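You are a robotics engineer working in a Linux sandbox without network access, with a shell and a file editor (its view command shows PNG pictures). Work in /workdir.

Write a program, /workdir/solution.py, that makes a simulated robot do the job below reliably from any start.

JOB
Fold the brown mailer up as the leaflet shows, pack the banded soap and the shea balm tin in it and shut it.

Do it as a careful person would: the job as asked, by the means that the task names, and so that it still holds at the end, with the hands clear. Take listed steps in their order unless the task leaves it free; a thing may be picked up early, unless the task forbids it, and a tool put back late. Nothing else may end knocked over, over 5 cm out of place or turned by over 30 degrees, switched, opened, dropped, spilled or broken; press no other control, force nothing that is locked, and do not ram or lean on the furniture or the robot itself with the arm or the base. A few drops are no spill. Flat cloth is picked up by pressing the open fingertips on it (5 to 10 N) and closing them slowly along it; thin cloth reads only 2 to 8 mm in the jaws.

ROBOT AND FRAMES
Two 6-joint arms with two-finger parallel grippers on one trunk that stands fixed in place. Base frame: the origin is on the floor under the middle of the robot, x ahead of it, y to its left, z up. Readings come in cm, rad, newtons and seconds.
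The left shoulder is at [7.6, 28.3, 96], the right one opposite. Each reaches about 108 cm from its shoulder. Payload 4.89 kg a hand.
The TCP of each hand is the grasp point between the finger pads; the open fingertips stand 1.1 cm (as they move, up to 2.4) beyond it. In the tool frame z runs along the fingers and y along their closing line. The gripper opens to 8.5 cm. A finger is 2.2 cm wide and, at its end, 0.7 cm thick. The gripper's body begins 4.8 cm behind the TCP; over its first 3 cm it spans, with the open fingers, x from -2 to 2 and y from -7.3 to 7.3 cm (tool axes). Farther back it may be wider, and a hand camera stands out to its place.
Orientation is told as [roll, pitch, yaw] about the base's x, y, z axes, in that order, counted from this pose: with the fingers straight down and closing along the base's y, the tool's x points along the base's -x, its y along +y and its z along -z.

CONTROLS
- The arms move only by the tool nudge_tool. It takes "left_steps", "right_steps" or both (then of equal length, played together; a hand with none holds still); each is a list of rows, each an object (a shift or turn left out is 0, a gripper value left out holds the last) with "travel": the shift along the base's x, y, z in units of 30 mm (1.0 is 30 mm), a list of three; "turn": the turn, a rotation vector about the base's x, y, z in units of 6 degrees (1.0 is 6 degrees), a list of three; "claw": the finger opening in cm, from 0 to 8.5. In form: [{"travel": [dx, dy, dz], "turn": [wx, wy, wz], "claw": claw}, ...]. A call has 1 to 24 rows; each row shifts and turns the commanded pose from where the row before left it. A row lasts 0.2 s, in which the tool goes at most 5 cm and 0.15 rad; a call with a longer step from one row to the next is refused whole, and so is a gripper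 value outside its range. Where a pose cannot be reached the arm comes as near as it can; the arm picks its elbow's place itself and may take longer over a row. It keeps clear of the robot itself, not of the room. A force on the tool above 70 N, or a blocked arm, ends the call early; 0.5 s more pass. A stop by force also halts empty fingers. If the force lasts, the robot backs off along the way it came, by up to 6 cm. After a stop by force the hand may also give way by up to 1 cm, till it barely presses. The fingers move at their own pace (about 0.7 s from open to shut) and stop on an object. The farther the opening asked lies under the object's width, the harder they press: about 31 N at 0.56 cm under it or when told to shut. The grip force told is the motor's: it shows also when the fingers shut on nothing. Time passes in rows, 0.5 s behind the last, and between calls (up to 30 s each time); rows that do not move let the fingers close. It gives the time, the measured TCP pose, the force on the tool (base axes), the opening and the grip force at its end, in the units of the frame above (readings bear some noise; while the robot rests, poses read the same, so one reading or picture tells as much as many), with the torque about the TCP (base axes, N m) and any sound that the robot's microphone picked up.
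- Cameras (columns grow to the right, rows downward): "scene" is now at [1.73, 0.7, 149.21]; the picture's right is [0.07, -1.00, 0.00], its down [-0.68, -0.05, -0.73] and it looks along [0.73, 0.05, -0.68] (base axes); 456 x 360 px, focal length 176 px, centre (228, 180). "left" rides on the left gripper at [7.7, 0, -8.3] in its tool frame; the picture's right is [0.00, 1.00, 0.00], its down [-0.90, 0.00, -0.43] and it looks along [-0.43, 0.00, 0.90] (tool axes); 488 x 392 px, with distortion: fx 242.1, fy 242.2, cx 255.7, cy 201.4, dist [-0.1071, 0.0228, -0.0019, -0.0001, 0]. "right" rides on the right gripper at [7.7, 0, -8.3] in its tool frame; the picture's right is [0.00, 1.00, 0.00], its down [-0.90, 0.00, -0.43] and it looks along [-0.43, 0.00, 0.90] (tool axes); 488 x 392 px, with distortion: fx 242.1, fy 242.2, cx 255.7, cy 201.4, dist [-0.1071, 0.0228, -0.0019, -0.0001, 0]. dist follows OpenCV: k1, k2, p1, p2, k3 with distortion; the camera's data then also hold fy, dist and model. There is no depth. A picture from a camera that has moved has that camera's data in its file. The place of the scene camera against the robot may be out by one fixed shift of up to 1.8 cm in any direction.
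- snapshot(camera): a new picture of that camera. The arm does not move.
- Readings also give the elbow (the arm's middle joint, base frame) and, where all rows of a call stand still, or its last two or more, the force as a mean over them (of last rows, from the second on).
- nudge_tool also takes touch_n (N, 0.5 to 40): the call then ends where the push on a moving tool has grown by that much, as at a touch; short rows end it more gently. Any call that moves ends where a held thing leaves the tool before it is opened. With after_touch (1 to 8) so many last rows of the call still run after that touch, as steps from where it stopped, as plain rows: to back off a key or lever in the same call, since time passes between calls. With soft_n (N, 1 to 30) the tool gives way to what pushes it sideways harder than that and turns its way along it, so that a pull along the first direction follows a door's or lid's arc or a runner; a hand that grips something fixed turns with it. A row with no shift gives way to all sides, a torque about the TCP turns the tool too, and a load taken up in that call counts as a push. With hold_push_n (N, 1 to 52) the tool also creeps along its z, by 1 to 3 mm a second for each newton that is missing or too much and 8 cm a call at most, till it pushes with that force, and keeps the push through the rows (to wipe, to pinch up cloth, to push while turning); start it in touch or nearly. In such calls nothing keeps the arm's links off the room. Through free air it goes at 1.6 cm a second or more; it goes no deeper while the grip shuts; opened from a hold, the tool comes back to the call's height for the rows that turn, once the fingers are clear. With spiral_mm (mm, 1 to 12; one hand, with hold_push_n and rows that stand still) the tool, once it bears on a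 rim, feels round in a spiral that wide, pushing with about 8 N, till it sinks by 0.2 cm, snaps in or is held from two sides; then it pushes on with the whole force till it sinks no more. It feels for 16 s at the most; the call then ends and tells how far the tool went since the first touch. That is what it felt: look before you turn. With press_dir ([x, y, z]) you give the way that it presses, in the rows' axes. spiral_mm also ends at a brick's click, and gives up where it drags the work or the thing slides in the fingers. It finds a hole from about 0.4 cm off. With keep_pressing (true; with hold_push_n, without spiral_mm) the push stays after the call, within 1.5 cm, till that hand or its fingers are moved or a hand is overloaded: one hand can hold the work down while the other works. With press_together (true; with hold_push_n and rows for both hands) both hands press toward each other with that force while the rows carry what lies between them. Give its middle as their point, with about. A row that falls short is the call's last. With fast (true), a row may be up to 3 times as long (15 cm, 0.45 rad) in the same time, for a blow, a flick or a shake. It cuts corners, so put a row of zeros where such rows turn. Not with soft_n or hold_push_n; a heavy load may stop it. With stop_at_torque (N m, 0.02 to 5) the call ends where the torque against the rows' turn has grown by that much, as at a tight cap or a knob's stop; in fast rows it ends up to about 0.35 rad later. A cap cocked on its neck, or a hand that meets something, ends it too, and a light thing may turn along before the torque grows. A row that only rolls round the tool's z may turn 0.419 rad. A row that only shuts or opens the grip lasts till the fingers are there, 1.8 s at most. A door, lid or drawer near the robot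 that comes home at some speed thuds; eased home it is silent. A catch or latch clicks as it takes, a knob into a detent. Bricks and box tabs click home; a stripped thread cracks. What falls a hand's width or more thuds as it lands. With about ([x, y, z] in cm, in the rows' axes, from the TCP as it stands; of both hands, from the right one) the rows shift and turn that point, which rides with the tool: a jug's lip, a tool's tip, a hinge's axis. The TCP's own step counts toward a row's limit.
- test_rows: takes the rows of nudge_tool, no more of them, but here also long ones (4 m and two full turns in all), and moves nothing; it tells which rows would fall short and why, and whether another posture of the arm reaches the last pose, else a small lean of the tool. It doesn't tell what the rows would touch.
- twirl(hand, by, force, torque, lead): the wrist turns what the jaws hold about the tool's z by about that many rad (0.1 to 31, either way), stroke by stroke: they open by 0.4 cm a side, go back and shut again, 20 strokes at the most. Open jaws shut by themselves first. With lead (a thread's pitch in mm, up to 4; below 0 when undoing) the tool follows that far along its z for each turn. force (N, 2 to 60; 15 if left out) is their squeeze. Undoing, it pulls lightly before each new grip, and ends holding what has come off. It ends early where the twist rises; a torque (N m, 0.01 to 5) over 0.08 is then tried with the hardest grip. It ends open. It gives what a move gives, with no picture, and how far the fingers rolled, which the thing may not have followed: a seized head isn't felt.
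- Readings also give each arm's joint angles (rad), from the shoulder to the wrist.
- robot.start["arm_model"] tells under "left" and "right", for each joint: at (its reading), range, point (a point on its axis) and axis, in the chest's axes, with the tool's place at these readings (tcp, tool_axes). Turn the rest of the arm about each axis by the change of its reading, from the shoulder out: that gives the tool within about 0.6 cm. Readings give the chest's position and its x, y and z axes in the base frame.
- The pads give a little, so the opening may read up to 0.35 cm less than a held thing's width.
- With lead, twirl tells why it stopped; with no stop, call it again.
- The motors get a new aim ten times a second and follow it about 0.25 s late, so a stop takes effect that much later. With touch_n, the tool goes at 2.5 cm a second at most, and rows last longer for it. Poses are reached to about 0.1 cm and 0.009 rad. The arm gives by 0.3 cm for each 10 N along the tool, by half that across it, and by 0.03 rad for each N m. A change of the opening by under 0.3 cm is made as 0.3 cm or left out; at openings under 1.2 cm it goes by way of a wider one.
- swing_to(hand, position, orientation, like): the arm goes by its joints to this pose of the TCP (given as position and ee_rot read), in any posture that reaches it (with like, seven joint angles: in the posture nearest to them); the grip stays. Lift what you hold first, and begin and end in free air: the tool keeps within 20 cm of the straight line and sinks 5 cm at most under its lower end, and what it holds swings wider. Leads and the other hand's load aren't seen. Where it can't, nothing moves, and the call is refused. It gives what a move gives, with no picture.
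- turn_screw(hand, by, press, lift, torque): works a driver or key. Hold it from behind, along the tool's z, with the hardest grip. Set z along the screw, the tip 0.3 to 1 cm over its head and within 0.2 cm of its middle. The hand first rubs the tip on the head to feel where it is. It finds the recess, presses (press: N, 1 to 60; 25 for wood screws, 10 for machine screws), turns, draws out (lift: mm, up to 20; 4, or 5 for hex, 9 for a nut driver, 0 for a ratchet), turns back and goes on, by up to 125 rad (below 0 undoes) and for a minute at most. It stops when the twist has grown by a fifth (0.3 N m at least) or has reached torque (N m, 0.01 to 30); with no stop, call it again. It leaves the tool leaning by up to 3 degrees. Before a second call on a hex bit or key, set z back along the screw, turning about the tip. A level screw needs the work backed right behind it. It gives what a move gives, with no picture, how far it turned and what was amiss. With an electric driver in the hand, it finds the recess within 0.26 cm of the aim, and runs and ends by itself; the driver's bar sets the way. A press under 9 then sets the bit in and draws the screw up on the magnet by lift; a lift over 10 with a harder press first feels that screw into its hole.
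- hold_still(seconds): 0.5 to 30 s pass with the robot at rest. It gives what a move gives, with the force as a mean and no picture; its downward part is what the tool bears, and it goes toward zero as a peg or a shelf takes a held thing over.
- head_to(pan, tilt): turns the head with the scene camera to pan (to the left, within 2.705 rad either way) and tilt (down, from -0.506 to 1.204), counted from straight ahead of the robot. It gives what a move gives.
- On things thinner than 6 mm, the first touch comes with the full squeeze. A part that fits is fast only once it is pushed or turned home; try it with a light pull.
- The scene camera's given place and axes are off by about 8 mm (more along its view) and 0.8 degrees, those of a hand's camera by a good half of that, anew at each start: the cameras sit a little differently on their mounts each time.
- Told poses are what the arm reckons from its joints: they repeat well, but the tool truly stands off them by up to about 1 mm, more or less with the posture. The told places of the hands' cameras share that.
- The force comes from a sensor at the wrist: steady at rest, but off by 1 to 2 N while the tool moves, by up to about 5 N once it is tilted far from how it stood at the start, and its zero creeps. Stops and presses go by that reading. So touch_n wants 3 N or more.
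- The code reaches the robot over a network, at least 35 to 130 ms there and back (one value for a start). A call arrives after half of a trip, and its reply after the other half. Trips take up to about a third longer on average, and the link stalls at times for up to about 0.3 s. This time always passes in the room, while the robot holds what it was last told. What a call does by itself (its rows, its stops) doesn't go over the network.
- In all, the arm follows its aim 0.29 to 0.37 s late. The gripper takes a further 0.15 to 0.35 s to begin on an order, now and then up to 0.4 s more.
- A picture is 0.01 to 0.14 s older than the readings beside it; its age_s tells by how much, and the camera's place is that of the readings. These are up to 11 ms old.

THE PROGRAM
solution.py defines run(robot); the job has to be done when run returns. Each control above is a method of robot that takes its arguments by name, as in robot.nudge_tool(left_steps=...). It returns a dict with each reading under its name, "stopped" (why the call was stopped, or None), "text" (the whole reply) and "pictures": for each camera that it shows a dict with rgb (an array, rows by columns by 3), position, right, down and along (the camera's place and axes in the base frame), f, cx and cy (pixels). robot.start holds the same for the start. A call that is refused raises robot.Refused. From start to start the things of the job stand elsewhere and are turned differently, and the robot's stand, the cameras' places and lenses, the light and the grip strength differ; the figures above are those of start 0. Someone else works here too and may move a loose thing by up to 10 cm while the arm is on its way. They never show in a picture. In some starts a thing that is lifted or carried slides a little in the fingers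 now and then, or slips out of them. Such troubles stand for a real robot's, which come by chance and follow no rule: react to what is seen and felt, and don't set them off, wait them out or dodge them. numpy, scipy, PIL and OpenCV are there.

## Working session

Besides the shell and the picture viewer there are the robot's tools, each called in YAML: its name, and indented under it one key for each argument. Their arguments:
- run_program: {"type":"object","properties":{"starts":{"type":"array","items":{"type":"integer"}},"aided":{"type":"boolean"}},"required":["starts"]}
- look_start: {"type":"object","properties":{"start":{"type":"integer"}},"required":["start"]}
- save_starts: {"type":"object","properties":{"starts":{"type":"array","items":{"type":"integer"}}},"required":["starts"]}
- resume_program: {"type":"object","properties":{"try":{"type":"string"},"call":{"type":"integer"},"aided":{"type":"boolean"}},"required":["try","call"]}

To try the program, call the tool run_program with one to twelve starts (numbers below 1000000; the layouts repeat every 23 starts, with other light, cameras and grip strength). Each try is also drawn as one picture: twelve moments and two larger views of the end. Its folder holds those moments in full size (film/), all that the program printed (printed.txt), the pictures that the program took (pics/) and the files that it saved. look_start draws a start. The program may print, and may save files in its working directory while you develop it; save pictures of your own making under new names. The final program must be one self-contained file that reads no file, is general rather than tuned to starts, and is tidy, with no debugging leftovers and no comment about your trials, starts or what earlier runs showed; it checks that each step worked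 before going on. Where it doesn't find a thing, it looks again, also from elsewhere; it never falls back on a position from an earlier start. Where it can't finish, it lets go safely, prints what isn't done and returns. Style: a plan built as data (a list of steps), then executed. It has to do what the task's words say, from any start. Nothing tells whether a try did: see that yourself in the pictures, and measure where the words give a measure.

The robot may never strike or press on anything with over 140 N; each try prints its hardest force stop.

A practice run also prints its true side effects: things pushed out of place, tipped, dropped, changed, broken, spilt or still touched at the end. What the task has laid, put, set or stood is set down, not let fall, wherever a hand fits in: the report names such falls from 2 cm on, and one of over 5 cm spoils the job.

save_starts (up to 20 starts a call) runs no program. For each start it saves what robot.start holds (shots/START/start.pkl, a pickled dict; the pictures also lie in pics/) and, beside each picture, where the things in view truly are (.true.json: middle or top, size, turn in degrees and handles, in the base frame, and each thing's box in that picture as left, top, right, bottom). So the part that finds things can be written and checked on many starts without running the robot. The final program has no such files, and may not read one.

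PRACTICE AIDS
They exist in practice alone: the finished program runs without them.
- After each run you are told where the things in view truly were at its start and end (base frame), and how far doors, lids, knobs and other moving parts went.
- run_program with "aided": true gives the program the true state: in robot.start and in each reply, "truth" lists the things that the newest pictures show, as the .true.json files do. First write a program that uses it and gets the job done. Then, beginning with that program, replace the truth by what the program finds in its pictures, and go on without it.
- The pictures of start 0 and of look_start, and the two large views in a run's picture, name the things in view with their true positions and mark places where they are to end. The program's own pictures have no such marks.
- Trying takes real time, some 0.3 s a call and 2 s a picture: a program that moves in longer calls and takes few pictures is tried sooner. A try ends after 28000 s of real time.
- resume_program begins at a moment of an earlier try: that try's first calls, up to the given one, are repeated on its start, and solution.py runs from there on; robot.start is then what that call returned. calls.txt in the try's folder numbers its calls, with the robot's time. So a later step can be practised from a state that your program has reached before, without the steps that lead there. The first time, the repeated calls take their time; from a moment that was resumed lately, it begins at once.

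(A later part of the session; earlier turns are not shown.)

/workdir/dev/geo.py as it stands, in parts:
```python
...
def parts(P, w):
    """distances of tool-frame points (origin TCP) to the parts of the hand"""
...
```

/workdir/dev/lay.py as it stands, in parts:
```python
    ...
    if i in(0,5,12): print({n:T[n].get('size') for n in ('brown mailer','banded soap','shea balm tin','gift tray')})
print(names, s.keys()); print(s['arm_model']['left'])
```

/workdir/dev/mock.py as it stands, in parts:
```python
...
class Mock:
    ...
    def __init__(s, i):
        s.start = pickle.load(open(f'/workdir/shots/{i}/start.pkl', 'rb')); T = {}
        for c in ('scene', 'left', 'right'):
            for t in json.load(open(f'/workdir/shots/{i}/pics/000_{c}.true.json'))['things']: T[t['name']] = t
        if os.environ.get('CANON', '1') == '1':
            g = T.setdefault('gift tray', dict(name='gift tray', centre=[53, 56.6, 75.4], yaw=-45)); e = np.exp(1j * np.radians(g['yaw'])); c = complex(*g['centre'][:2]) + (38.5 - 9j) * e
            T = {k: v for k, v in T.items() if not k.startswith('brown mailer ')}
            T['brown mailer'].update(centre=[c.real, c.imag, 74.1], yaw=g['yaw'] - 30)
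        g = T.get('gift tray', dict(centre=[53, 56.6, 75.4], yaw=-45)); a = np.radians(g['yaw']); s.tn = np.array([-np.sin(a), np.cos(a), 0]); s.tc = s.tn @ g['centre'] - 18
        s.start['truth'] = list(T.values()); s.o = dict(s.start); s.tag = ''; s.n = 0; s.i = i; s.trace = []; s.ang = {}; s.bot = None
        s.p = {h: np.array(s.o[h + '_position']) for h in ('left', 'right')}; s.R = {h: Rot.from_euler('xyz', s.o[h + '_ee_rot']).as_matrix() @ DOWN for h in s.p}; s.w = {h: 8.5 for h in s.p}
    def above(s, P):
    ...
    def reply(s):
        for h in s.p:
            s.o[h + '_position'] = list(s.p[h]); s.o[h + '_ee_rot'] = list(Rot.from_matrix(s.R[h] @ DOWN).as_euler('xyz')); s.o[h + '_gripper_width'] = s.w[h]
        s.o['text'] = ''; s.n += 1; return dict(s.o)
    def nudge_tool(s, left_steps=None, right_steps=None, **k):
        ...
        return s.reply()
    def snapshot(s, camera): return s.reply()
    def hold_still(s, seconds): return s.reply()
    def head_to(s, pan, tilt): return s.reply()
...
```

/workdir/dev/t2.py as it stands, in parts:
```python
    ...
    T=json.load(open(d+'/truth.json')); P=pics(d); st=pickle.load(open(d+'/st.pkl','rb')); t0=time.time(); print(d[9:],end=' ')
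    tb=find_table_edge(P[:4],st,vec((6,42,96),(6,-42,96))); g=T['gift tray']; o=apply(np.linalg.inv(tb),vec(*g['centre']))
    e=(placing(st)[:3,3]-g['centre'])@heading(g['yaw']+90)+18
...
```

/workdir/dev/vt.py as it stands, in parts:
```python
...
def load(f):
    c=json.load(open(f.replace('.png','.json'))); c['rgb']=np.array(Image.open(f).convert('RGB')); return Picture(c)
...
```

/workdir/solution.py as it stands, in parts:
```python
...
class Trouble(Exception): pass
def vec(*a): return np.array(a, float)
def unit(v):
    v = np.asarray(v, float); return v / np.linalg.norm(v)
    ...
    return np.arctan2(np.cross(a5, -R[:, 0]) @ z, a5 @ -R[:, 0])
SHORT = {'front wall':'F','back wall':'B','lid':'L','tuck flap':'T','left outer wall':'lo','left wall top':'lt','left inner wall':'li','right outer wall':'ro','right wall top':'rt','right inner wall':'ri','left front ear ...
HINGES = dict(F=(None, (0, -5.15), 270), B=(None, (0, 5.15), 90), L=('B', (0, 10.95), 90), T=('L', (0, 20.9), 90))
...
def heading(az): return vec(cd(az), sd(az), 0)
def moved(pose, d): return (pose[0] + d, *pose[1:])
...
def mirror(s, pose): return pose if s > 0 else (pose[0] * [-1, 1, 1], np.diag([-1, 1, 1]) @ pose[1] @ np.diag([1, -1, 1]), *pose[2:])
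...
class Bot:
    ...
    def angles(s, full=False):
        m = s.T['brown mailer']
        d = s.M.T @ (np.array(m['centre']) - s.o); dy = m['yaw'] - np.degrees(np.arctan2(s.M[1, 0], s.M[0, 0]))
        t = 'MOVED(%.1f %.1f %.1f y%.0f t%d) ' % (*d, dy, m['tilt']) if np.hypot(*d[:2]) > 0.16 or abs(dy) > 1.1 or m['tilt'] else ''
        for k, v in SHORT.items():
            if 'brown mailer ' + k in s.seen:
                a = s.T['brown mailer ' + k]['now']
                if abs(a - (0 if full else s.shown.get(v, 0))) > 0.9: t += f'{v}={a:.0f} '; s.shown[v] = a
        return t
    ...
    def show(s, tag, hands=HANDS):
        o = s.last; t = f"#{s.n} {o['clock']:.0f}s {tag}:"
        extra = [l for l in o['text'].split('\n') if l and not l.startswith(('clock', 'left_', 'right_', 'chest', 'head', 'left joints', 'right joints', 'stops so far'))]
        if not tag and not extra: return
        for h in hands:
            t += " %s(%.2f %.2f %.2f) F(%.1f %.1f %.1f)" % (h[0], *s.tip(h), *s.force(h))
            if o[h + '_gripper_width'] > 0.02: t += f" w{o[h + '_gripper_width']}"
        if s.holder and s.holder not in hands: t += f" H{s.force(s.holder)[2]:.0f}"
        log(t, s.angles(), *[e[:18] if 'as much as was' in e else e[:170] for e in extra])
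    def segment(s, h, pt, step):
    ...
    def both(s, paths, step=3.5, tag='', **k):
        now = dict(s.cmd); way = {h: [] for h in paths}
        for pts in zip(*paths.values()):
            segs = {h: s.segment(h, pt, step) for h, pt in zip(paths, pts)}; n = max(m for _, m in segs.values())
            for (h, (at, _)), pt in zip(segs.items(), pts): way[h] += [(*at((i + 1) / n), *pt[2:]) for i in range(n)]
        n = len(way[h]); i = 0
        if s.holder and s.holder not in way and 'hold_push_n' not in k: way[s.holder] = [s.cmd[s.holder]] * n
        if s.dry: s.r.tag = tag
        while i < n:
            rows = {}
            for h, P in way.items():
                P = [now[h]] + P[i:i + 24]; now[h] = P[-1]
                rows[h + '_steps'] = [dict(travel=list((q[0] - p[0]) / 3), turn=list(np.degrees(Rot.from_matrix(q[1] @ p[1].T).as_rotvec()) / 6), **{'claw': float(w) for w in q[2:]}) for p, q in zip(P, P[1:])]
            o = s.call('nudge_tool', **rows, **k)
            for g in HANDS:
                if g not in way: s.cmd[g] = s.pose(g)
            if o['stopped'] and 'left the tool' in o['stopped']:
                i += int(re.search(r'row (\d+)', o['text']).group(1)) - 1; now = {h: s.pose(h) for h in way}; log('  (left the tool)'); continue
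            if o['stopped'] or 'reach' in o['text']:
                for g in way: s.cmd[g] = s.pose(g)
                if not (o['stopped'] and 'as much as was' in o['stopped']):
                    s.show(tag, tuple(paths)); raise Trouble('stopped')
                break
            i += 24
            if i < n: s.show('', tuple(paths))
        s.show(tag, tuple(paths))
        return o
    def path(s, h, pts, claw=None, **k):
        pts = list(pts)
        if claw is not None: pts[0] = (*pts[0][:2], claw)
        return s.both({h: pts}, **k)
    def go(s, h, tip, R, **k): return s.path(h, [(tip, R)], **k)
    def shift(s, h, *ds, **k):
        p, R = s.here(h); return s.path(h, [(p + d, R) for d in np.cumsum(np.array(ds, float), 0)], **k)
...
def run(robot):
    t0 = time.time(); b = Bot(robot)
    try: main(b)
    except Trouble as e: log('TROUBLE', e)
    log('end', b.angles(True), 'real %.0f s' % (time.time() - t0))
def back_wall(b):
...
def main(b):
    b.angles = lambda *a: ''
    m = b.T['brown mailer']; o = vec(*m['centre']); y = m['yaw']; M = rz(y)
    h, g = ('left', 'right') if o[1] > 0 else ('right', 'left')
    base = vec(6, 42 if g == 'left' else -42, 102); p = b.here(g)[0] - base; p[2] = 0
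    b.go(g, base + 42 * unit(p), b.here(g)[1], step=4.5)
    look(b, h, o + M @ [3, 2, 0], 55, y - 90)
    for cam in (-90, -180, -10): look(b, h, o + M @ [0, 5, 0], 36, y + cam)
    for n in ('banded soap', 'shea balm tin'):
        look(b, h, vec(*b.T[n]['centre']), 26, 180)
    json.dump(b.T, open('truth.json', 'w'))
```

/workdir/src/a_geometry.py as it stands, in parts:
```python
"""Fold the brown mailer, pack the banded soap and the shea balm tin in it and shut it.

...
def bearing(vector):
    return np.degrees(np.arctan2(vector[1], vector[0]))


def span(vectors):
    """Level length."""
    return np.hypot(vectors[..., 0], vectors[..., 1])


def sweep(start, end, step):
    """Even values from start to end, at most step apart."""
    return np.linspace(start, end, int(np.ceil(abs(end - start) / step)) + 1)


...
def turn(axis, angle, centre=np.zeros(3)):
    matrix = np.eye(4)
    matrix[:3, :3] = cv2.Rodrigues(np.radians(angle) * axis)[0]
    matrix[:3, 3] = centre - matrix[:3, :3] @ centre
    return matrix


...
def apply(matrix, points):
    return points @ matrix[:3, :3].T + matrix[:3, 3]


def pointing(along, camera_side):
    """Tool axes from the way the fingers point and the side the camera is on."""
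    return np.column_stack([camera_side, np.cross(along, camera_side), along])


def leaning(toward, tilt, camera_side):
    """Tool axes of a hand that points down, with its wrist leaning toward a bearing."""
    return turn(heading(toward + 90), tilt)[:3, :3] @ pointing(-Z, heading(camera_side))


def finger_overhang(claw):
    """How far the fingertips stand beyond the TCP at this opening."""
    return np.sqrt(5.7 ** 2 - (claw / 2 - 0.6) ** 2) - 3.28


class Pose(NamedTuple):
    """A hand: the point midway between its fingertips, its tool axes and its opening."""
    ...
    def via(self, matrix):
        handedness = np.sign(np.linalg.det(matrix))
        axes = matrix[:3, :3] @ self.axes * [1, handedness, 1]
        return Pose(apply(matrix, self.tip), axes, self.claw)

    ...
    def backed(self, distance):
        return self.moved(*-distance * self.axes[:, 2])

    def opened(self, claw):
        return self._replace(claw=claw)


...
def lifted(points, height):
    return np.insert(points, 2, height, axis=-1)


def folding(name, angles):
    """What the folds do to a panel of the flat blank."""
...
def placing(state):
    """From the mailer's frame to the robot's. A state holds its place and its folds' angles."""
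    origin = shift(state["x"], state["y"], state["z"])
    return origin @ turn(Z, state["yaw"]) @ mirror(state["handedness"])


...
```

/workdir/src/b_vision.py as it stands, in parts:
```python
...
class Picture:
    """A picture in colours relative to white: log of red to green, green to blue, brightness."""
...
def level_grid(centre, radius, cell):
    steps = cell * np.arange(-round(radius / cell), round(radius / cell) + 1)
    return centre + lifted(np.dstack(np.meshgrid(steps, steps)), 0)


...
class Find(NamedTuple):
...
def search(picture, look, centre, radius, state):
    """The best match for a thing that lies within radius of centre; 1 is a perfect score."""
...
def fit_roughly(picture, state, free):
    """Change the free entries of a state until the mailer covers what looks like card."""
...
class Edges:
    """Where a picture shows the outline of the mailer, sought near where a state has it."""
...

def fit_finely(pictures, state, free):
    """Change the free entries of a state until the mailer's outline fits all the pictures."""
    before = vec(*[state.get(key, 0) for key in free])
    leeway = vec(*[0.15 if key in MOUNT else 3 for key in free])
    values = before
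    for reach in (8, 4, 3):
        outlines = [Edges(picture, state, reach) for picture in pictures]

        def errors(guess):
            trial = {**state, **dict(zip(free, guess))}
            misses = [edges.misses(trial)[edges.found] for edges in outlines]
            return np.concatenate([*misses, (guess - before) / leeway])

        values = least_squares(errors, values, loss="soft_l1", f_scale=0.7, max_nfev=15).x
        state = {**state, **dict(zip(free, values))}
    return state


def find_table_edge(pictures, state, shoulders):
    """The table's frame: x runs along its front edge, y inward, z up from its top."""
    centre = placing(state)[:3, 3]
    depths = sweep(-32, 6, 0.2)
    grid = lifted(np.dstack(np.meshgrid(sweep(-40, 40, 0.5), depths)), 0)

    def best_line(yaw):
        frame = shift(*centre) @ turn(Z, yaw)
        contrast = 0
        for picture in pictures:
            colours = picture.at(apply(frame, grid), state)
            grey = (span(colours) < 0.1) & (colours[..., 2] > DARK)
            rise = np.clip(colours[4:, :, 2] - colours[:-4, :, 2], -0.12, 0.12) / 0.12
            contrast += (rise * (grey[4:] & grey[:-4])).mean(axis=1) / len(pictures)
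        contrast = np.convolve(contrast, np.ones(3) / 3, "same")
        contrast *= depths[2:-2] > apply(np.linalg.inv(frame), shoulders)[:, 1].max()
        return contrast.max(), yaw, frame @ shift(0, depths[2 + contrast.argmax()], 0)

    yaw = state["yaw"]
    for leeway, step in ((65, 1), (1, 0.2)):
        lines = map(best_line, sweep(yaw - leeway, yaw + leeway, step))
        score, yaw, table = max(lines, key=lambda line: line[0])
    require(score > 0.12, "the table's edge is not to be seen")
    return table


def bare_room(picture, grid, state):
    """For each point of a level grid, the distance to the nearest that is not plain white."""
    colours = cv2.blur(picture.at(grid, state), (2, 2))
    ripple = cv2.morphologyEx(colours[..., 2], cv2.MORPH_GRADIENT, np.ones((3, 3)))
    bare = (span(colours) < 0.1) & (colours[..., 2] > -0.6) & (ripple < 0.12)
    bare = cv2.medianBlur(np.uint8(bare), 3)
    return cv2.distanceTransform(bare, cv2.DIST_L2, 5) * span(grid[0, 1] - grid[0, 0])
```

View /workdir/v/a.png

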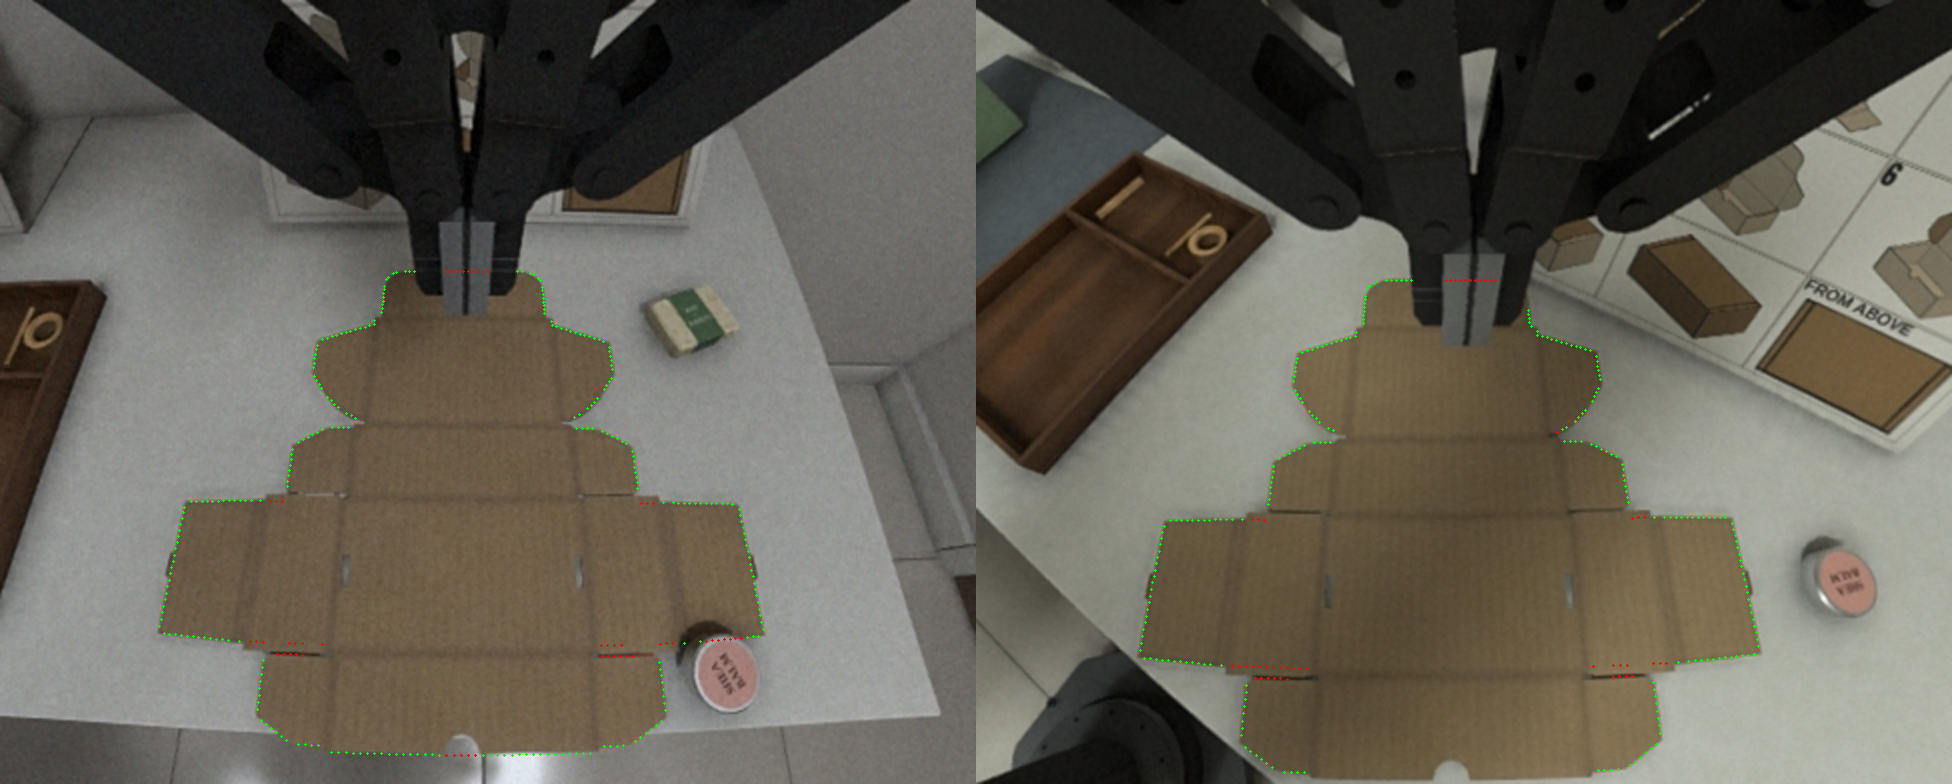

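```bash
cd /workdir && sed -i "s/g=T\['gift tray'\];/g=T.get('gift tray',dict(centre=[49.5,60.1,75] if '15' in d[9:] else [62.5,32.5,75],yaw=-45 if '15' in d[9:] else -90));/" dev/t2.py && python3 dev/t2.py
```

```text
start0 0.44 yaw 0.2 dv 1.41 [-43.49  19.58] 2.5s | 0.83 [-0.14 -0.19] 2 | 0.91 [0. 0.] -1 | 0.89 [-0.14  0.11]  | 0.93 [0. 0.]  3.0s
start12 0.43 yaw 0.5 dv 1.09 [-40.96  19.42] 2.5s | 0.00 [2.91 2.91] 40 | 0.89 [0. 0.] 1 | 0.87 [0.31 0.31]  | 0.74 [0. 0.]  3.1s
start15 0.41 yaw 0.6 dv 1.47 [-51.82  20.05] 2.5s | 0.81 [ 0.06 -0.06] 3 | 0.87 [ 0.  -0.2] 3 | 0.83 [ 0.36 -0.16]  | 0.91 [0.2 0. ]  3.0s
start16 0.37 yaw -0.2 dv 1.37 [-40.82  19.19] 2.4s | 0.81 [-0.16  0.16] -1 | 0.89 [0. 0.] 2 | 0.83 [-0.06 -0.14]  | 0.86 [-0.2  0. ]  2.9s
start21 0.50 yaw 0.2 dv 1.33 [-30.9   19.42] 2.2s | 0.82 [-0.33  0.18] -3 | 0.90 [0. 0.] 0 | 0.81 [-0.03  0.08]  | 0.87 [0. 0.]  2.7s
start22 0.53 yaw -0.1 dv 1.39 [-50.41  19.31] 2.4s | 0.89 [0.   0.03] 1 | 0.89 [0.2 0. ] 1 | 0.82 [ 0.1  -0.17]  | 0.85 [0. 0.]  2.9s
start7 0.56 yaw -0.0 dv 1.59 [-37.1   19.56] 2.4s | 0.84 [-0.14 -0.19] 0 | 0.88 [ 0.  -0.2] 0 | 0.88 [-0.04  0.11]  | 0.88 [0. 0.]  2.9s
start9 0.59 yaw 0.6 dv 1.45 [-42.12  19.87] 2.4s | 0.82 [-0.13  0.04] 1 | 0.86 [-0.2 -0.2] 1 | 0.82 [0.37 0.04]  | 0.88 [0.2 0. ]  2.9s
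```

View /workdir/v/a.png

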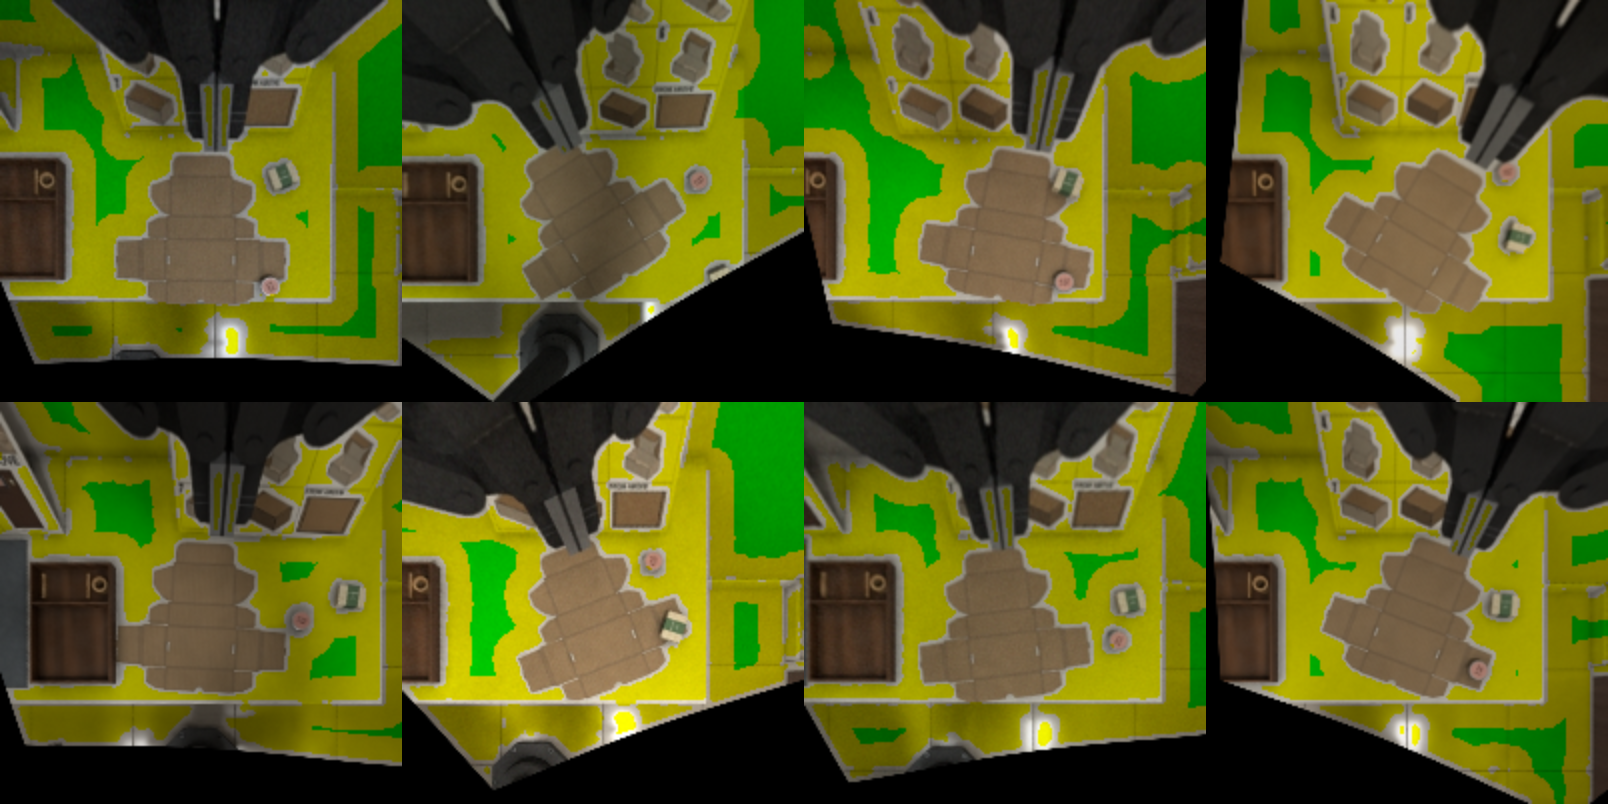

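```bash
cd /workdir && cat > src/c_arms.py <<'E'


# ---------------------------------------------------------------- moving

HANDS = ("left", "right")
HAND_DOWN = np.diag([-1.0, 1.0, -1.0])
HAND_CAMERA = vec(7.7, 0, -8.3)
CLEAR_SIGHT = vec(-sin(11), 0, cos(11))
ARM_LENGTH, ARM_OFFSET, WRIST_LINK, TOOL_LENGTH = 81.7, 13.4, 10.0, 24.2
ROLL_LIMIT = 170
ROWS_PER_CALL, ROW_TURN = 24, 8.0


class Posture(NamedTuple):
    """An arm at a pose: the reach it has left, its last joint's angle, and where its wrist is."""
    slack: float
    roll: float
    wrist: np.ndarray


def turn_vector(start, end):
    return Rotation.from_matrix(end @ start.T).as_rotvec(degrees=True)


class Arms:
    """Moves the hands through poses that are given in the robot's frame."""

    def __init__(self, robot):
        self.robot, self.reply = robot, robot.start
        self.shoulders = {
            hand: np.add(self.reply["chest position"], self.reply["arm_model"][hand]["point"][0])
            for hand in HANDS}
        self.aim = {hand: self.measured(hand, min(self.width(hand), 8.5)) for hand in HANDS}
        self.clicks = 0

    def width(self, hand):
        return self.reply[hand + "_gripper_width"]

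    def force(self, hand):
        return vec(*self.reply[hand + "_force"])

    def measured(self, hand, claw):
        axes = Rotation.from_euler("xyz", self.reply[hand + "_ee_rot"]).as_matrix() @ HAND_DOWN
        return Pose(vec(*self.reply[hand + "_position"]), axes, claw).backed(-finger_overhang(claw))

    def posture(self, hand, pose):
        along, inward = pose.axes[:, 2], -1 if hand == "left" else 1
        centre = pose.tcp - TOOL_LENGTH * along - self.shoulders[hand]
        swing = bearing(centre) - inward * np.degrees(np.arcsin(min(1, ARM_OFFSET / span(centre))))
        link = unit(np.cross(along, heading(swing + 90)))
        knuckle = centre - WRIST_LINK * link
        forearm = knuckle - inward * ARM_OFFSET * heading(swing + 90)
        return Posture(ARM_LENGTH - np.linalg.norm(forearm), -bearing(-link @ pose.axes),
                       self.shoulders[hand] + vec(centre, knuckle, forearm))

    def blend(self, hand, start, end):
        """The poses from start to end as a function of 0..1, and the angle that they turn by.

        The hand rolls whichever way keeps the last joint within its range."""
        normal = np.cross(start.axes[:, 2], end.axes[:, 2])
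        tilt = bearing((start.axes[:, 2] @ end.axes[:, 2], np.linalg.norm(normal)))
        roll = turn_vector(turn(unit(normal), tilt)[:3, :3] @ start.axes, end.axes) @ end.axes[:, 2]

        def at(share):
            axes = turn(unit(normal), share * tilt)[:3, :3] @ start.axes @ turn(Z, share * roll)[:3, :3]
            tcp = start.tcp + share * (end.tcp - start.tcp)
            return Pose(tcp, axes, end.claw).backed(-finger_overhang(end.claw))

        joint = np.unwrap(np.radians([self.posture(hand, at(share)).roll for share in sweep(0, 1, 0.25)]))
        roll -= 360 * round(joint[-1] / (2 * np.pi))
        return at, np.hypot(tilt, roll)

    def tracks(self, ways, stride):
        """One pose for each row and hand. A hand without a way keeps its aim, and so its push."""
        tracks = {hand: [self.aim[hand]] for hand in HANDS}
        for goals in zip(*ways.values()):
            starts = {hand: tracks[hand][-1] for hand in HANDS}
            ends = {**starts, **dict(zip(ways, goals))}
            blends = {hand: self.blend(hand, starts[hand], ends[hand]) for hand in HANDS}
            length = max(np.linalg.norm(ends[hand].tcp - starts[hand].tcp) for hand in HANDS)
            angle = max(angle for _, angle in blends.values())
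            for share in sweep(0, 1, 1 / max(length / stride, angle / ROW_TURN, 1))[1:]:
                for hand, (at, _) in blends.items():
                    tracks[hand].append(at(share))
        return {hand: track[1:] for hand, track in tracks.items()}

    def rows(self, hand, track):
        rows = []
        for start, end in zip([self.aim[hand], *track], track):
            rows.append({"travel": ((end.tcp - start.tcp) / 3).tolist(),
                         "turn": (turn_vector(start.axes, end.axes) / 6).tolist()})
            if end.claw != start.claw:
                rows[-1]["claw"] = float(end.claw)
        return rows

    def move(self, ways, stride=3.5, **options):
        """Take each hand through its list of poses; tell whether a touch ended that early."""
        tracks, done = self.tracks(ways, stride), 0
        while done < len(tracks["left"]):
            part = {hand: track[done:done + ROWS_PER_CALL] for hand, track in tracks.items()}
            rows = {hand + "_steps": self.rows(hand, part[hand]) for hand in HANDS}
            self.take(self.robot.nudge_tool(**rows, **options))
            stopped, text = self.reply["stopped"], self.reply["text"]
            if not stopped and "reach" not in text:
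                self.aim = {hand: part[hand][-1] for hand in HANDS}
                done += ROWS_PER_CALL
                continue
            named_row = re.search(r"row (\d+)", text)
            row = int(named_row.group(1)) - 1 if named_row else len(part["left"]) - 1
            self.aim = {hand: self.measured(hand, part[hand][row].claw) for hand in HANDS}
            require(stopped, "a pose is out of reach")
            if "as much as was" in stopped:
                return True
            require("left the tool" in stopped, stopped)
            done += row
        return False

    def wait(self, seconds):
        self.take(self.robot.hold_still(seconds=seconds))

    def take(self, reply):
        self.reply = reply
        self.clicks += "click" in reply["text"]

    def snap(self, camera):
        return Picture(self.robot.snapshot(camera=camera)["pictures"][camera])

    def viewpoint(self, hand, target, distance, camera_side, least_tilt=0):
        """The steepest pose within reach from which the hand's camera sees a target well."""
        toward = bearing(self.shoulders[hand] - target)
        for tilt in range(least_tilt, 65, 5):
            axes = leaning(toward, tilt, camera_side)
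            pose = Pose(target - axes @ (distance * CLEAR_SIGHT + HAND_CAMERA), axes).backed(-2.4)
            if self.posture(hand, pose).slack > 1.5:
                return pose
        raise Trouble("no view is within reach")
E
cat > src/d_job.py <<'E'


# ---------------------------------------------------------------- what is known as the job goes on

class Item(NamedTuple):
    """A thing to pack. Its grips are (closing direction from its yaw, width)."""
    name: str
    look: Look
    radius: float
    grips: tuple
    side: int


SOAP = Item("the banded soap", BAND, 4.1, ((90, 5.0), (270, 5.0), (0, 6.6), (180, 6.6)), FAR)
TIN = Item("the shea balm tin", LABEL, 2.3, tuple((way, 4.6) for way in range(0, 360, 10)), NEAR)
ITEMS = (SOAP, TIN)
GOOD_MATCH = 0.5


class Job:
    def __init__(self, robot):
        self.robot, self.arms = robot, Arms(robot)
        self.hands = dict(zip(SIDES, HANDS))
        self.state = {}        # the mailer's place and folds, and the near camera's mount
        self.table = None      # the table's frame, with x from NEAR to FAR
        self.work = None       # where the mailer is to be folded, in the table's frame
        self.free_span = None  # the stretch of the table's x that is clear of other things
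        self.overview = None   # a picture of all that stretch
        self.items = {}        # where each item was last seen
        self.holder = None     # the side whose hand has hold of the mailer

    @property
    def frame(self):
        return placing(self.state)

    @property
    def near(self):
        return self.hands[NEAR]

    def here(self, side):
        return self.arms.aim[self.hands[side]].via(np.linalg.inv(self.frame))

    def width(self, side):
        return self.arms.width(self.hands[side])

    def push(self, side):
        """How hard that side's hand presses down."""
        return self.arms.force(self.hands[side])[2]

    def move_both(self, ways, **options):
        ways = {self.hands[side]: [pose.via(self.frame) for pose in way] for side, way in ways.items()}
        return self.arms.move(ways, **options)

    def move(self, side, way, **options):
        return self.move_both({side: way}, **options)

    def work_side(self, side, way, **options):
        """Make a move that is written for the FAR side on either side."""
        return self.move(side, [pose.via(mirror(side)) for pose in way], **options)

    def set_claw(self, side, claw):
        pose = self.here(side)
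        self.move(side, [pose.opened(claw).backed(finger_overhang(pose.claw) - finger_overhang(claw))])

    def look(self, target, distance, camera_side, side=NEAR, least_tilt=0):
        """Rise, go to where a point of the robot's frame is in view, and take a picture."""
        hand = self.hands[side]
        start, view = self.arms.aim[hand], self.arms.viewpoint(hand, target, distance, camera_side, least_tilt)
        rise = max(0, 0.6 * (view.tip[2] - start.tip[2]))
        raised = start.moved(0, 0, rise)
        way = [raised, view] if self.arms.posture(hand, raised).slack > 1 else [view]
        self.arms.move({hand: way}, stride=4.5)
        return self.arms.snap(hand)

    def look_at_mailer(self, point, distance, camera_side, **options):
        camera_side = bearing(self.frame[:3, :3] @ heading(camera_side))
        return self.look(apply(self.frame, vec(*point)), distance, camera_side, **options)

    def look_at_table(self, x, y, distance):
        return self.look(apply(self.table, vec(x, y, 0)), distance, bearing(-self.table[:3, 1]))

    def on_table(self, points):
        return apply(np.linalg.inv(self.table), points)


def rest_hand(job, side):
    """Draw a hand back toward its shoulder, out of the other's way."""
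    hand = job.hands[side]
    shoulder = job.arms.shoulders[hand]
    outward = bearing(job.arms.aim[hand].tip - shoulder)
    pose = Pose(shoulder + 44 * heading(outward) + 6 * Z, leaning(0, 0, outward + 180))
    job.arms.move({hand: [pose]}, stride=4.5)


# ---------------------------------------------------------------- steps: taking stock

def spot_blank(job):
    """Find the flat mailer with the head camera and give the hands their parts."""
    picture = Picture(job.robot.start["pictures"]["scene"])
    for pan in (0, 0.6, -0.6, None):
        finds = [search(picture, BLANK, vec(65, 0, height), 70, {}) for height in range(60, 96, 5)]
        best = max(finds, key=lambda find: find.score)
        if best.score > GOOD_MATCH:
            break
        require(pan is not None, "the mailer is not to be seen")
        for side in SIDES:
            rest_hand(job, side)
        job.robot.head_to(pan=pan, tilt=0.8)
        picture = job.arms.snap("scene")
    hands = sorted(HANDS, key=lambda hand: span(job.arms.shoulders[hand] - best.place))
    job.hands = dict(zip(SIDES, hands))
    job.state = dict(zip("xyz", best.place), yaw=best.yaw, handedness=1 if job.near == "left" else -1)
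    rest_hand(job, FAR)


def refind_blank(job):
    """Find the flat mailer from above, wherever it has got to."""
    for camera_side in (270, 200, 340):
        picture = job.look_at_mailer((0, 4, 0), 48, camera_side)
        best = search(picture, BLANK, job.frame[:3, 3], 16, job.state)
        if best.score > GOOD_MATCH:
            state = {**job.state, "x": best.place[0], "y": best.place[1], "yaw": best.yaw}
            free = PLACE if MOUNT[0] in state else (*PLACE, "z")
            job.state = fit_finely([picture], fit_roughly(picture, state, free), free)
            return picture
    raise Trouble("the mailer is not to be seen")


def survey(job):
    """Measure the mailer, the camera's mount and the table from three views and one touch."""
    pictures = [refind_blank(job), job.look_at_mailer((-6, 9, 0), 34, 180),
                job.look_at_mailer((6, -2, 0), 34, 345)]
    job.state = fit_finely(pictures, job.state, (*PLACE, "z", *MOUNT))
    agreements = [Edges(picture, job.state, 3).agreement(job.state) for picture in pictures]
    require(min(agreements) > 0.5, "the views of the mailer disagree")
    job.table = find_table_edge(pictures, job.state, vec(*job.arms.shoulders.values()))
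    job.table = job.table @ mirror(job.state["handedness"])
    job.overview = job.look_at_table(0, 16, 58)
    choose_work_place(job)
    job.state["z"] = job.table[2, 3] = feel_table(job, parking_spot(job, TIN))
    job.state = fit_finely(pictures, job.state, (*PLACE, *MOUNT))


def feel_table(job, spot):
    pose = Pose(spot, leaning(0, 0, bearing(-job.table[:3, 1])))
    job.arms.move({job.near: [pose.moved(0, 0, 14), pose.moved(0, 0, 5), pose.moved(0, 0, 3)]})
    touched = job.arms.move({job.near: [pose.moved(0, 0, -2)]}, stride=0.22, touch_n=4)
    height = job.arms.aim[job.near].tip[2]
    job.arms.move({job.near: [pose.moved(0, 0, 12)]})
    require(touched and abs(height - spot[2]) < 1.6, "the table is not where it was seen")
    return height


PRESS_POINT = vec(7.3, -10.0, CARD)
PRESS_LEVER = 3.8


def choose_work_place(job):
    """A place that suits both arms and lets the front wall jut out over the table's edge."""
    xs = sweep(-50, 50, 0.5)
    strip = lifted(np.dstack(np.meshgrid(xs, sweep(5, 27, 0.5))), 0)
    brightness = job.overview.at(apply(job.table, strip), job.state)[..., 2]
    taken = xs[((brightness < -0.85) & (brightness > 1.9 * DARK)).mean(axis=0) > 0.5]
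    job.free_span = max(taken[taken < -15], default=xs[0]), min(taken[taken > 15], default=xs[-1])
    shoulders = job.on_table(vec(*job.arms.shoulders.values()))

    def place_at(x):
        ways = (shoulders - (x, 8, 0)) * (1, 1, 0)
        yaw = np.clip(bearing(unit(ways).sum(axis=0)) + 90, -30, 0)
        elbow_room = min(x - job.free_span[0], job.free_span[1] - x) - 34 * cos(yaw)
        depth = -apply(turn(Z, yaw), PRESS_POINT)[1] - PRESS_LEVER
        cost = span(ways).max() + 0.15 * abs(x) - 5 * min(elbow_room, 0)
        return cost, shift(x, depth, 0) @ turn(Z, yaw)

    job.work = min(map(place_at, sweep(-20, 20, 1)), key=lambda option: option[0])[1]


# ---------------------------------------------------------------- steps: the soap and the tin

OUTLINE = np.vstack([points for points, _ in RIMS.values()])
HAND_LANES = vec(*[(u, 0, 0) for u in range(-32, 33)], *[(u, 16, 0) for u in range(-24, 8)])


def distance_to(points, others):
    return span(points[..., None, :] - others).min(axis=-1)


def clearance(job, points):
    """How far points of the table's frame lie from the mailer and from the hands that fold it."""
    taken = [job.on_table(apply(job.frame, OUTLINE[::3])), apply(job.work, OUTLINE[::3]),
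             apply(job.work, HAND_LANES)]
    return distance_to(points, np.vstack(taken))


def handy(job, place):
    """Whether the near hand can get over a place with its fingers straight down."""
    slack = job.arms.posture(job.near, Pose(place + 10 * Z, HAND_DOWN)).slack
    return 3 < slack < 50


def parking_spot(job, item):
    """A bare spot on the table that is out of the way and close at hand."""
    grid = level_grid(vec(0, 25, 0), 50, 0.5)
    room = bare_room(job.overview, apply(job.table, grid), job.state)[::2, ::2]
    grid = grid[::2, ::2]
    others = [find.place for name, find in job.items.items() if name != item.name]
    fits = ((abs(grid[..., 0] - job.work[0, 3]) < 28) & (abs(grid[..., 1] - 27) < 19)
            & (room > 4.5) & (clearance(job, grid) > item.radius + 2.5))
    if others:
        fits &= distance_to(grid, job.on_table(vec(*others))) > 11
    spots = grid[fits]
    cost = span(spots - apply(job.work, vec(-30, 10, 0))) - 6 * np.minimum(room[fits], 7.5)
    for spot in apply(job.table, spots[np.argsort(cost)]):
        if handy(job, spot):
            return spot
    raise Trouble("there is no free spot on the table")


def sight_item(job, item, picture, centre, radius):
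    find = search(picture, item.look, centre, radius, job.state)
    if find.score > GOOD_MATCH and 0 < job.on_table(find.place)[1] < 56:
        job.items[item.name] = find
        return True
    return False


def locate_item(job, item):
    """Look closely where the item was last seen; failing that, look all over the table."""
    for x in (None, 0, 22, -22):
        if x is not None:
            sight_item(job, item, job.look_at_table(x, 20, 52), apply(job.table, vec(x, 20, 0)), 36)
        if item.name in job.items:
            place = job.items[item.name].place
            picture = job.look(place, 28, bearing(job.arms.shoulders[job.near] - place))
            if sight_item(job, item, picture, place, 14):
                return job.items[item.name]
    raise Trouble(item.name + " is not to be seen")


def grasp_at(place, axes, width):
    """The grasp whose pads come down to just above the table, on either side of a place."""
    low_corner = 1.1 * axes[:, 0] * np.clip(-3 * axes[2, 0], -1, 1)
    return Pose(place + 0.45 * Z - low_corner, axes, width)


def strain(job, pose):
    """How unfit the near arm is for coming to a pose along its fingers; 0 if it does that well."""
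    total = 0
    for stage in (pose, pose.backed(9)):
        slack, roll, wrist = job.arms.posture(job.near, stage)
        depth = job.on_table(wrist)[:, 1].max() - max(job.on_table(pose.tip)[1], 34)
        total += (4 * max(0, 1.2 - slack) + max(0, abs(roll) - ROLL_LIMIT) + 0.3 * max(0, depth)
                  + max(0, job.state["z"] + 9 - wrist[:, 2].min()))
    return total


def best_grasp(job, item, find, grips):
    options = []
    for (way, width), tilt in product(grips, range(-60, 16, 5)):
        camera_side = find.yaw + way + 90
        pose = grasp_at(find.place, leaning(camera_side, tilt, camera_side), width)
        awkward = abs(job.arms.posture(job.near, pose).roll) / 200 + abs(tilt) / 20 + width / 2
        options.append((strain(job, pose) + awkward, pose))
    return min(options, key=lambda option: option[0])[1]


def require_held(job, item, grasp):
    require(abs(job.width(NEAR) - grasp.claw) < 0.7, item.name + " is not in the fingers")


def pick_up(job, item, grips):
    """Grip an item, after a last look from close by. Returns the grasp, in the robot's frame."""
    find = locate_item(job, item)
    for _ in range(3):
        grasp = best_grasp(job, item, find, grips)
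        wide = min(grasp.claw + 2.8, 8.5)
        around = grasp.opened(wide).backed(finger_overhang(grasp.claw) - finger_overhang(wide))
        job.arms.move({job.near: [around.backed(9).moved(0, 0, 3), around.backed(4).moved(0, 0, 1)]})
        require(sight_item(job, item, job.arms.snap(job.near), find.place, 12), item.name + " has gone")
        before, find = find, job.items[item.name]
        if span(find.place - before.place) < 0.8 and abs(sin(find.yaw - before.yaw)) < 0.2:
            job.arms.move({job.near: [around]}, stride=1.2)
            job.set_claw(NEAR, grasp.claw - 1.3)
            require_held(job, item, grasp)
            return grasp
    raise Trouble(item.name + " does not lie still")


def carry_and_set_down(job, item, way, goal):
    """Carry the held item through some poses, lower it at the goal until it rests, and let go."""
    def squeezed(pose):
        claw = job.arms.aim[job.near].claw
        return pose.opened(claw).backed(finger_overhang(pose.claw) - finger_overhang(claw))

    job.arms.move({job.near: [squeezed(pose) for pose in way]}, stride=2.5)
    require_held(job, item, goal)
    job.arms.move({job.near: [squeezed(goal.moved(0, 0, -0.7))]}, stride=0.4, touch_n=4)
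    job.set_claw(NEAR, min(goal.claw + 1.0, 8.5))
    job.arms.move({job.near: [job.arms.aim[job.near].backed(9)]}, stride=2)


def clear_away(job, item):
    """Move an item off the mailer and out of the hands' way, to where it is easy to pick up."""
    for other in ITEMS:
        if other.name not in job.items:
            sight_item(job, other, job.overview, apply(job.table, vec(0, 10, 0)), 46)
    place = locate_item(job, item).place
    if handy(job, place) and clearance(job, job.on_table(place)) > item.radius + 2:
        return
    spot = parking_spot(job, item)
    grasp = pick_up(job, item, item.grips)
    find = job.items[item.name]
    goals = [(angle, grasp.via(shift(*spot - find.place) @ turn(Z, angle, find.place)))
             for angle in range(-120, 121, 10)]
    roll = job.arms.posture(job.near, grasp).roll
    _, goal = min(goals, key=lambda option: strain(job, option[1])
                  + abs(job.arms.posture(job.near, option[1]).roll - roll) / 100)
    carry_and_set_down(job, item, [grasp.backed(1).moved(0, 0, 2.2), goal.moved(0, 0, 2.8)], goal)
    job.items[item.name] = find._replace(place=spot)
    require(sight_item(job, item, job.arms.snap(job.near), spot, 3), item.name + " is not where it was put")


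def lies_inside(job, item):
    """Look into the open mailer for an item."""
    picture = job.look_at_mailer((0, 1.5, 0), 34, 270)
    find = search(picture, item.look, apply(job.frame, CARD * Z), 8, job.state)
    u, v, _ = apply(np.linalg.inv(job.frame), find.place)
    return find.score > 0.3 and abs(u) < 6 and abs(v) < 3.5


def pack(job, item):
    """Set an item down in its half of the mailer. The hand leans so that it clears the side wall."""
    grasp = pick_up(job, item, [grip for grip in item.grips if grip[1] <= 5])
    lifted_grasp = grasp.moved(0, 0, 3)
    side = np.sign(apply(np.linalg.inv(job.frame), grasp.tip)[0])
    upright = Pose(vec(20 * side, 0, 3.5), leaning(0, 0, 270), grasp.claw)
    goal = Pose(vec(3.3 * item.side, 0.2, 1.2), leaning(0, -12 * item.side, 270), grasp.claw)
    way = [upright, upright.moved(-3 * side, -2, 4), goal.moved(0, -2, 6.5), goal.backed(6.3), goal.backed(2)]
    carry_and_set_down(job, item, [lifted_grasp] + [pose.via(job.frame) for pose in way], goal.via(job.frame))
    job.move(NEAR, [job.here(NEAR).moved(0, -3, 3)])
    require(lies_inside(job, item), item.name + " is not in the mailer")


# ---------------------------------------------------------------- steps: sliding the blank

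class Push(NamedTuple):
    """A fingertip in a notch of the blank turns it about a pivot; points are complex numbers."""
    notch: complex
    pivot: complex
    angle: float
    length: float


def possible_pushes():
    centre, gyration = 6.0j, 13.3
    pushes = []
    for u, v, slant, length in product((-1, 1), (-1, 1), (-45, -22, 0, 22, 45),
                                       (0.7, 1.4, 2.2, 3, 4, 5, 6.5, 8, 10, 12, 14)):
        notch = complex(u * EAR_END, v * WALL_HINGE)
        force = -complex(u, v) / np.sqrt(2) * np.exp(1j * np.radians(slant))
        spin = ((notch - centre).conjugate() * force).imag / gyration ** 2
        pivot = centre + 1j * force / spin
        pushes.append(Push(notch, pivot, np.sign(spin) * length / abs(notch - pivot), length))
    return pushes


def next_push(job):
    """The first of the best two pushes toward the work place, or None if the blank is there."""
    pushes = possible_pushes()
    _, pivots, angles, lengths = map(np.array, zip(*pushes))
    turns = np.exp(1j * angles)
    now = np.linalg.inv(job.table) @ job.frame
    place, facing = complex(*now[:2, 3]), complex(*now[:2, 0])

    def miss(places, facings):
        offset = places - complex(*job.work[:2, 3])
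        twist = np.angle(facings / complex(*job.work[:2, 0]), deg=True)
        return np.sqrt((offset.imag / 0.6) ** 2 + (twist / 3) ** 2 + np.maximum(abs(offset.real) - 1.5, 0) ** 2)

    if miss(place, facing) < 1:
        return None
    places, facings = place + pivots * (1 - turns) * facing, facing * turns
    first = miss(places, facings)
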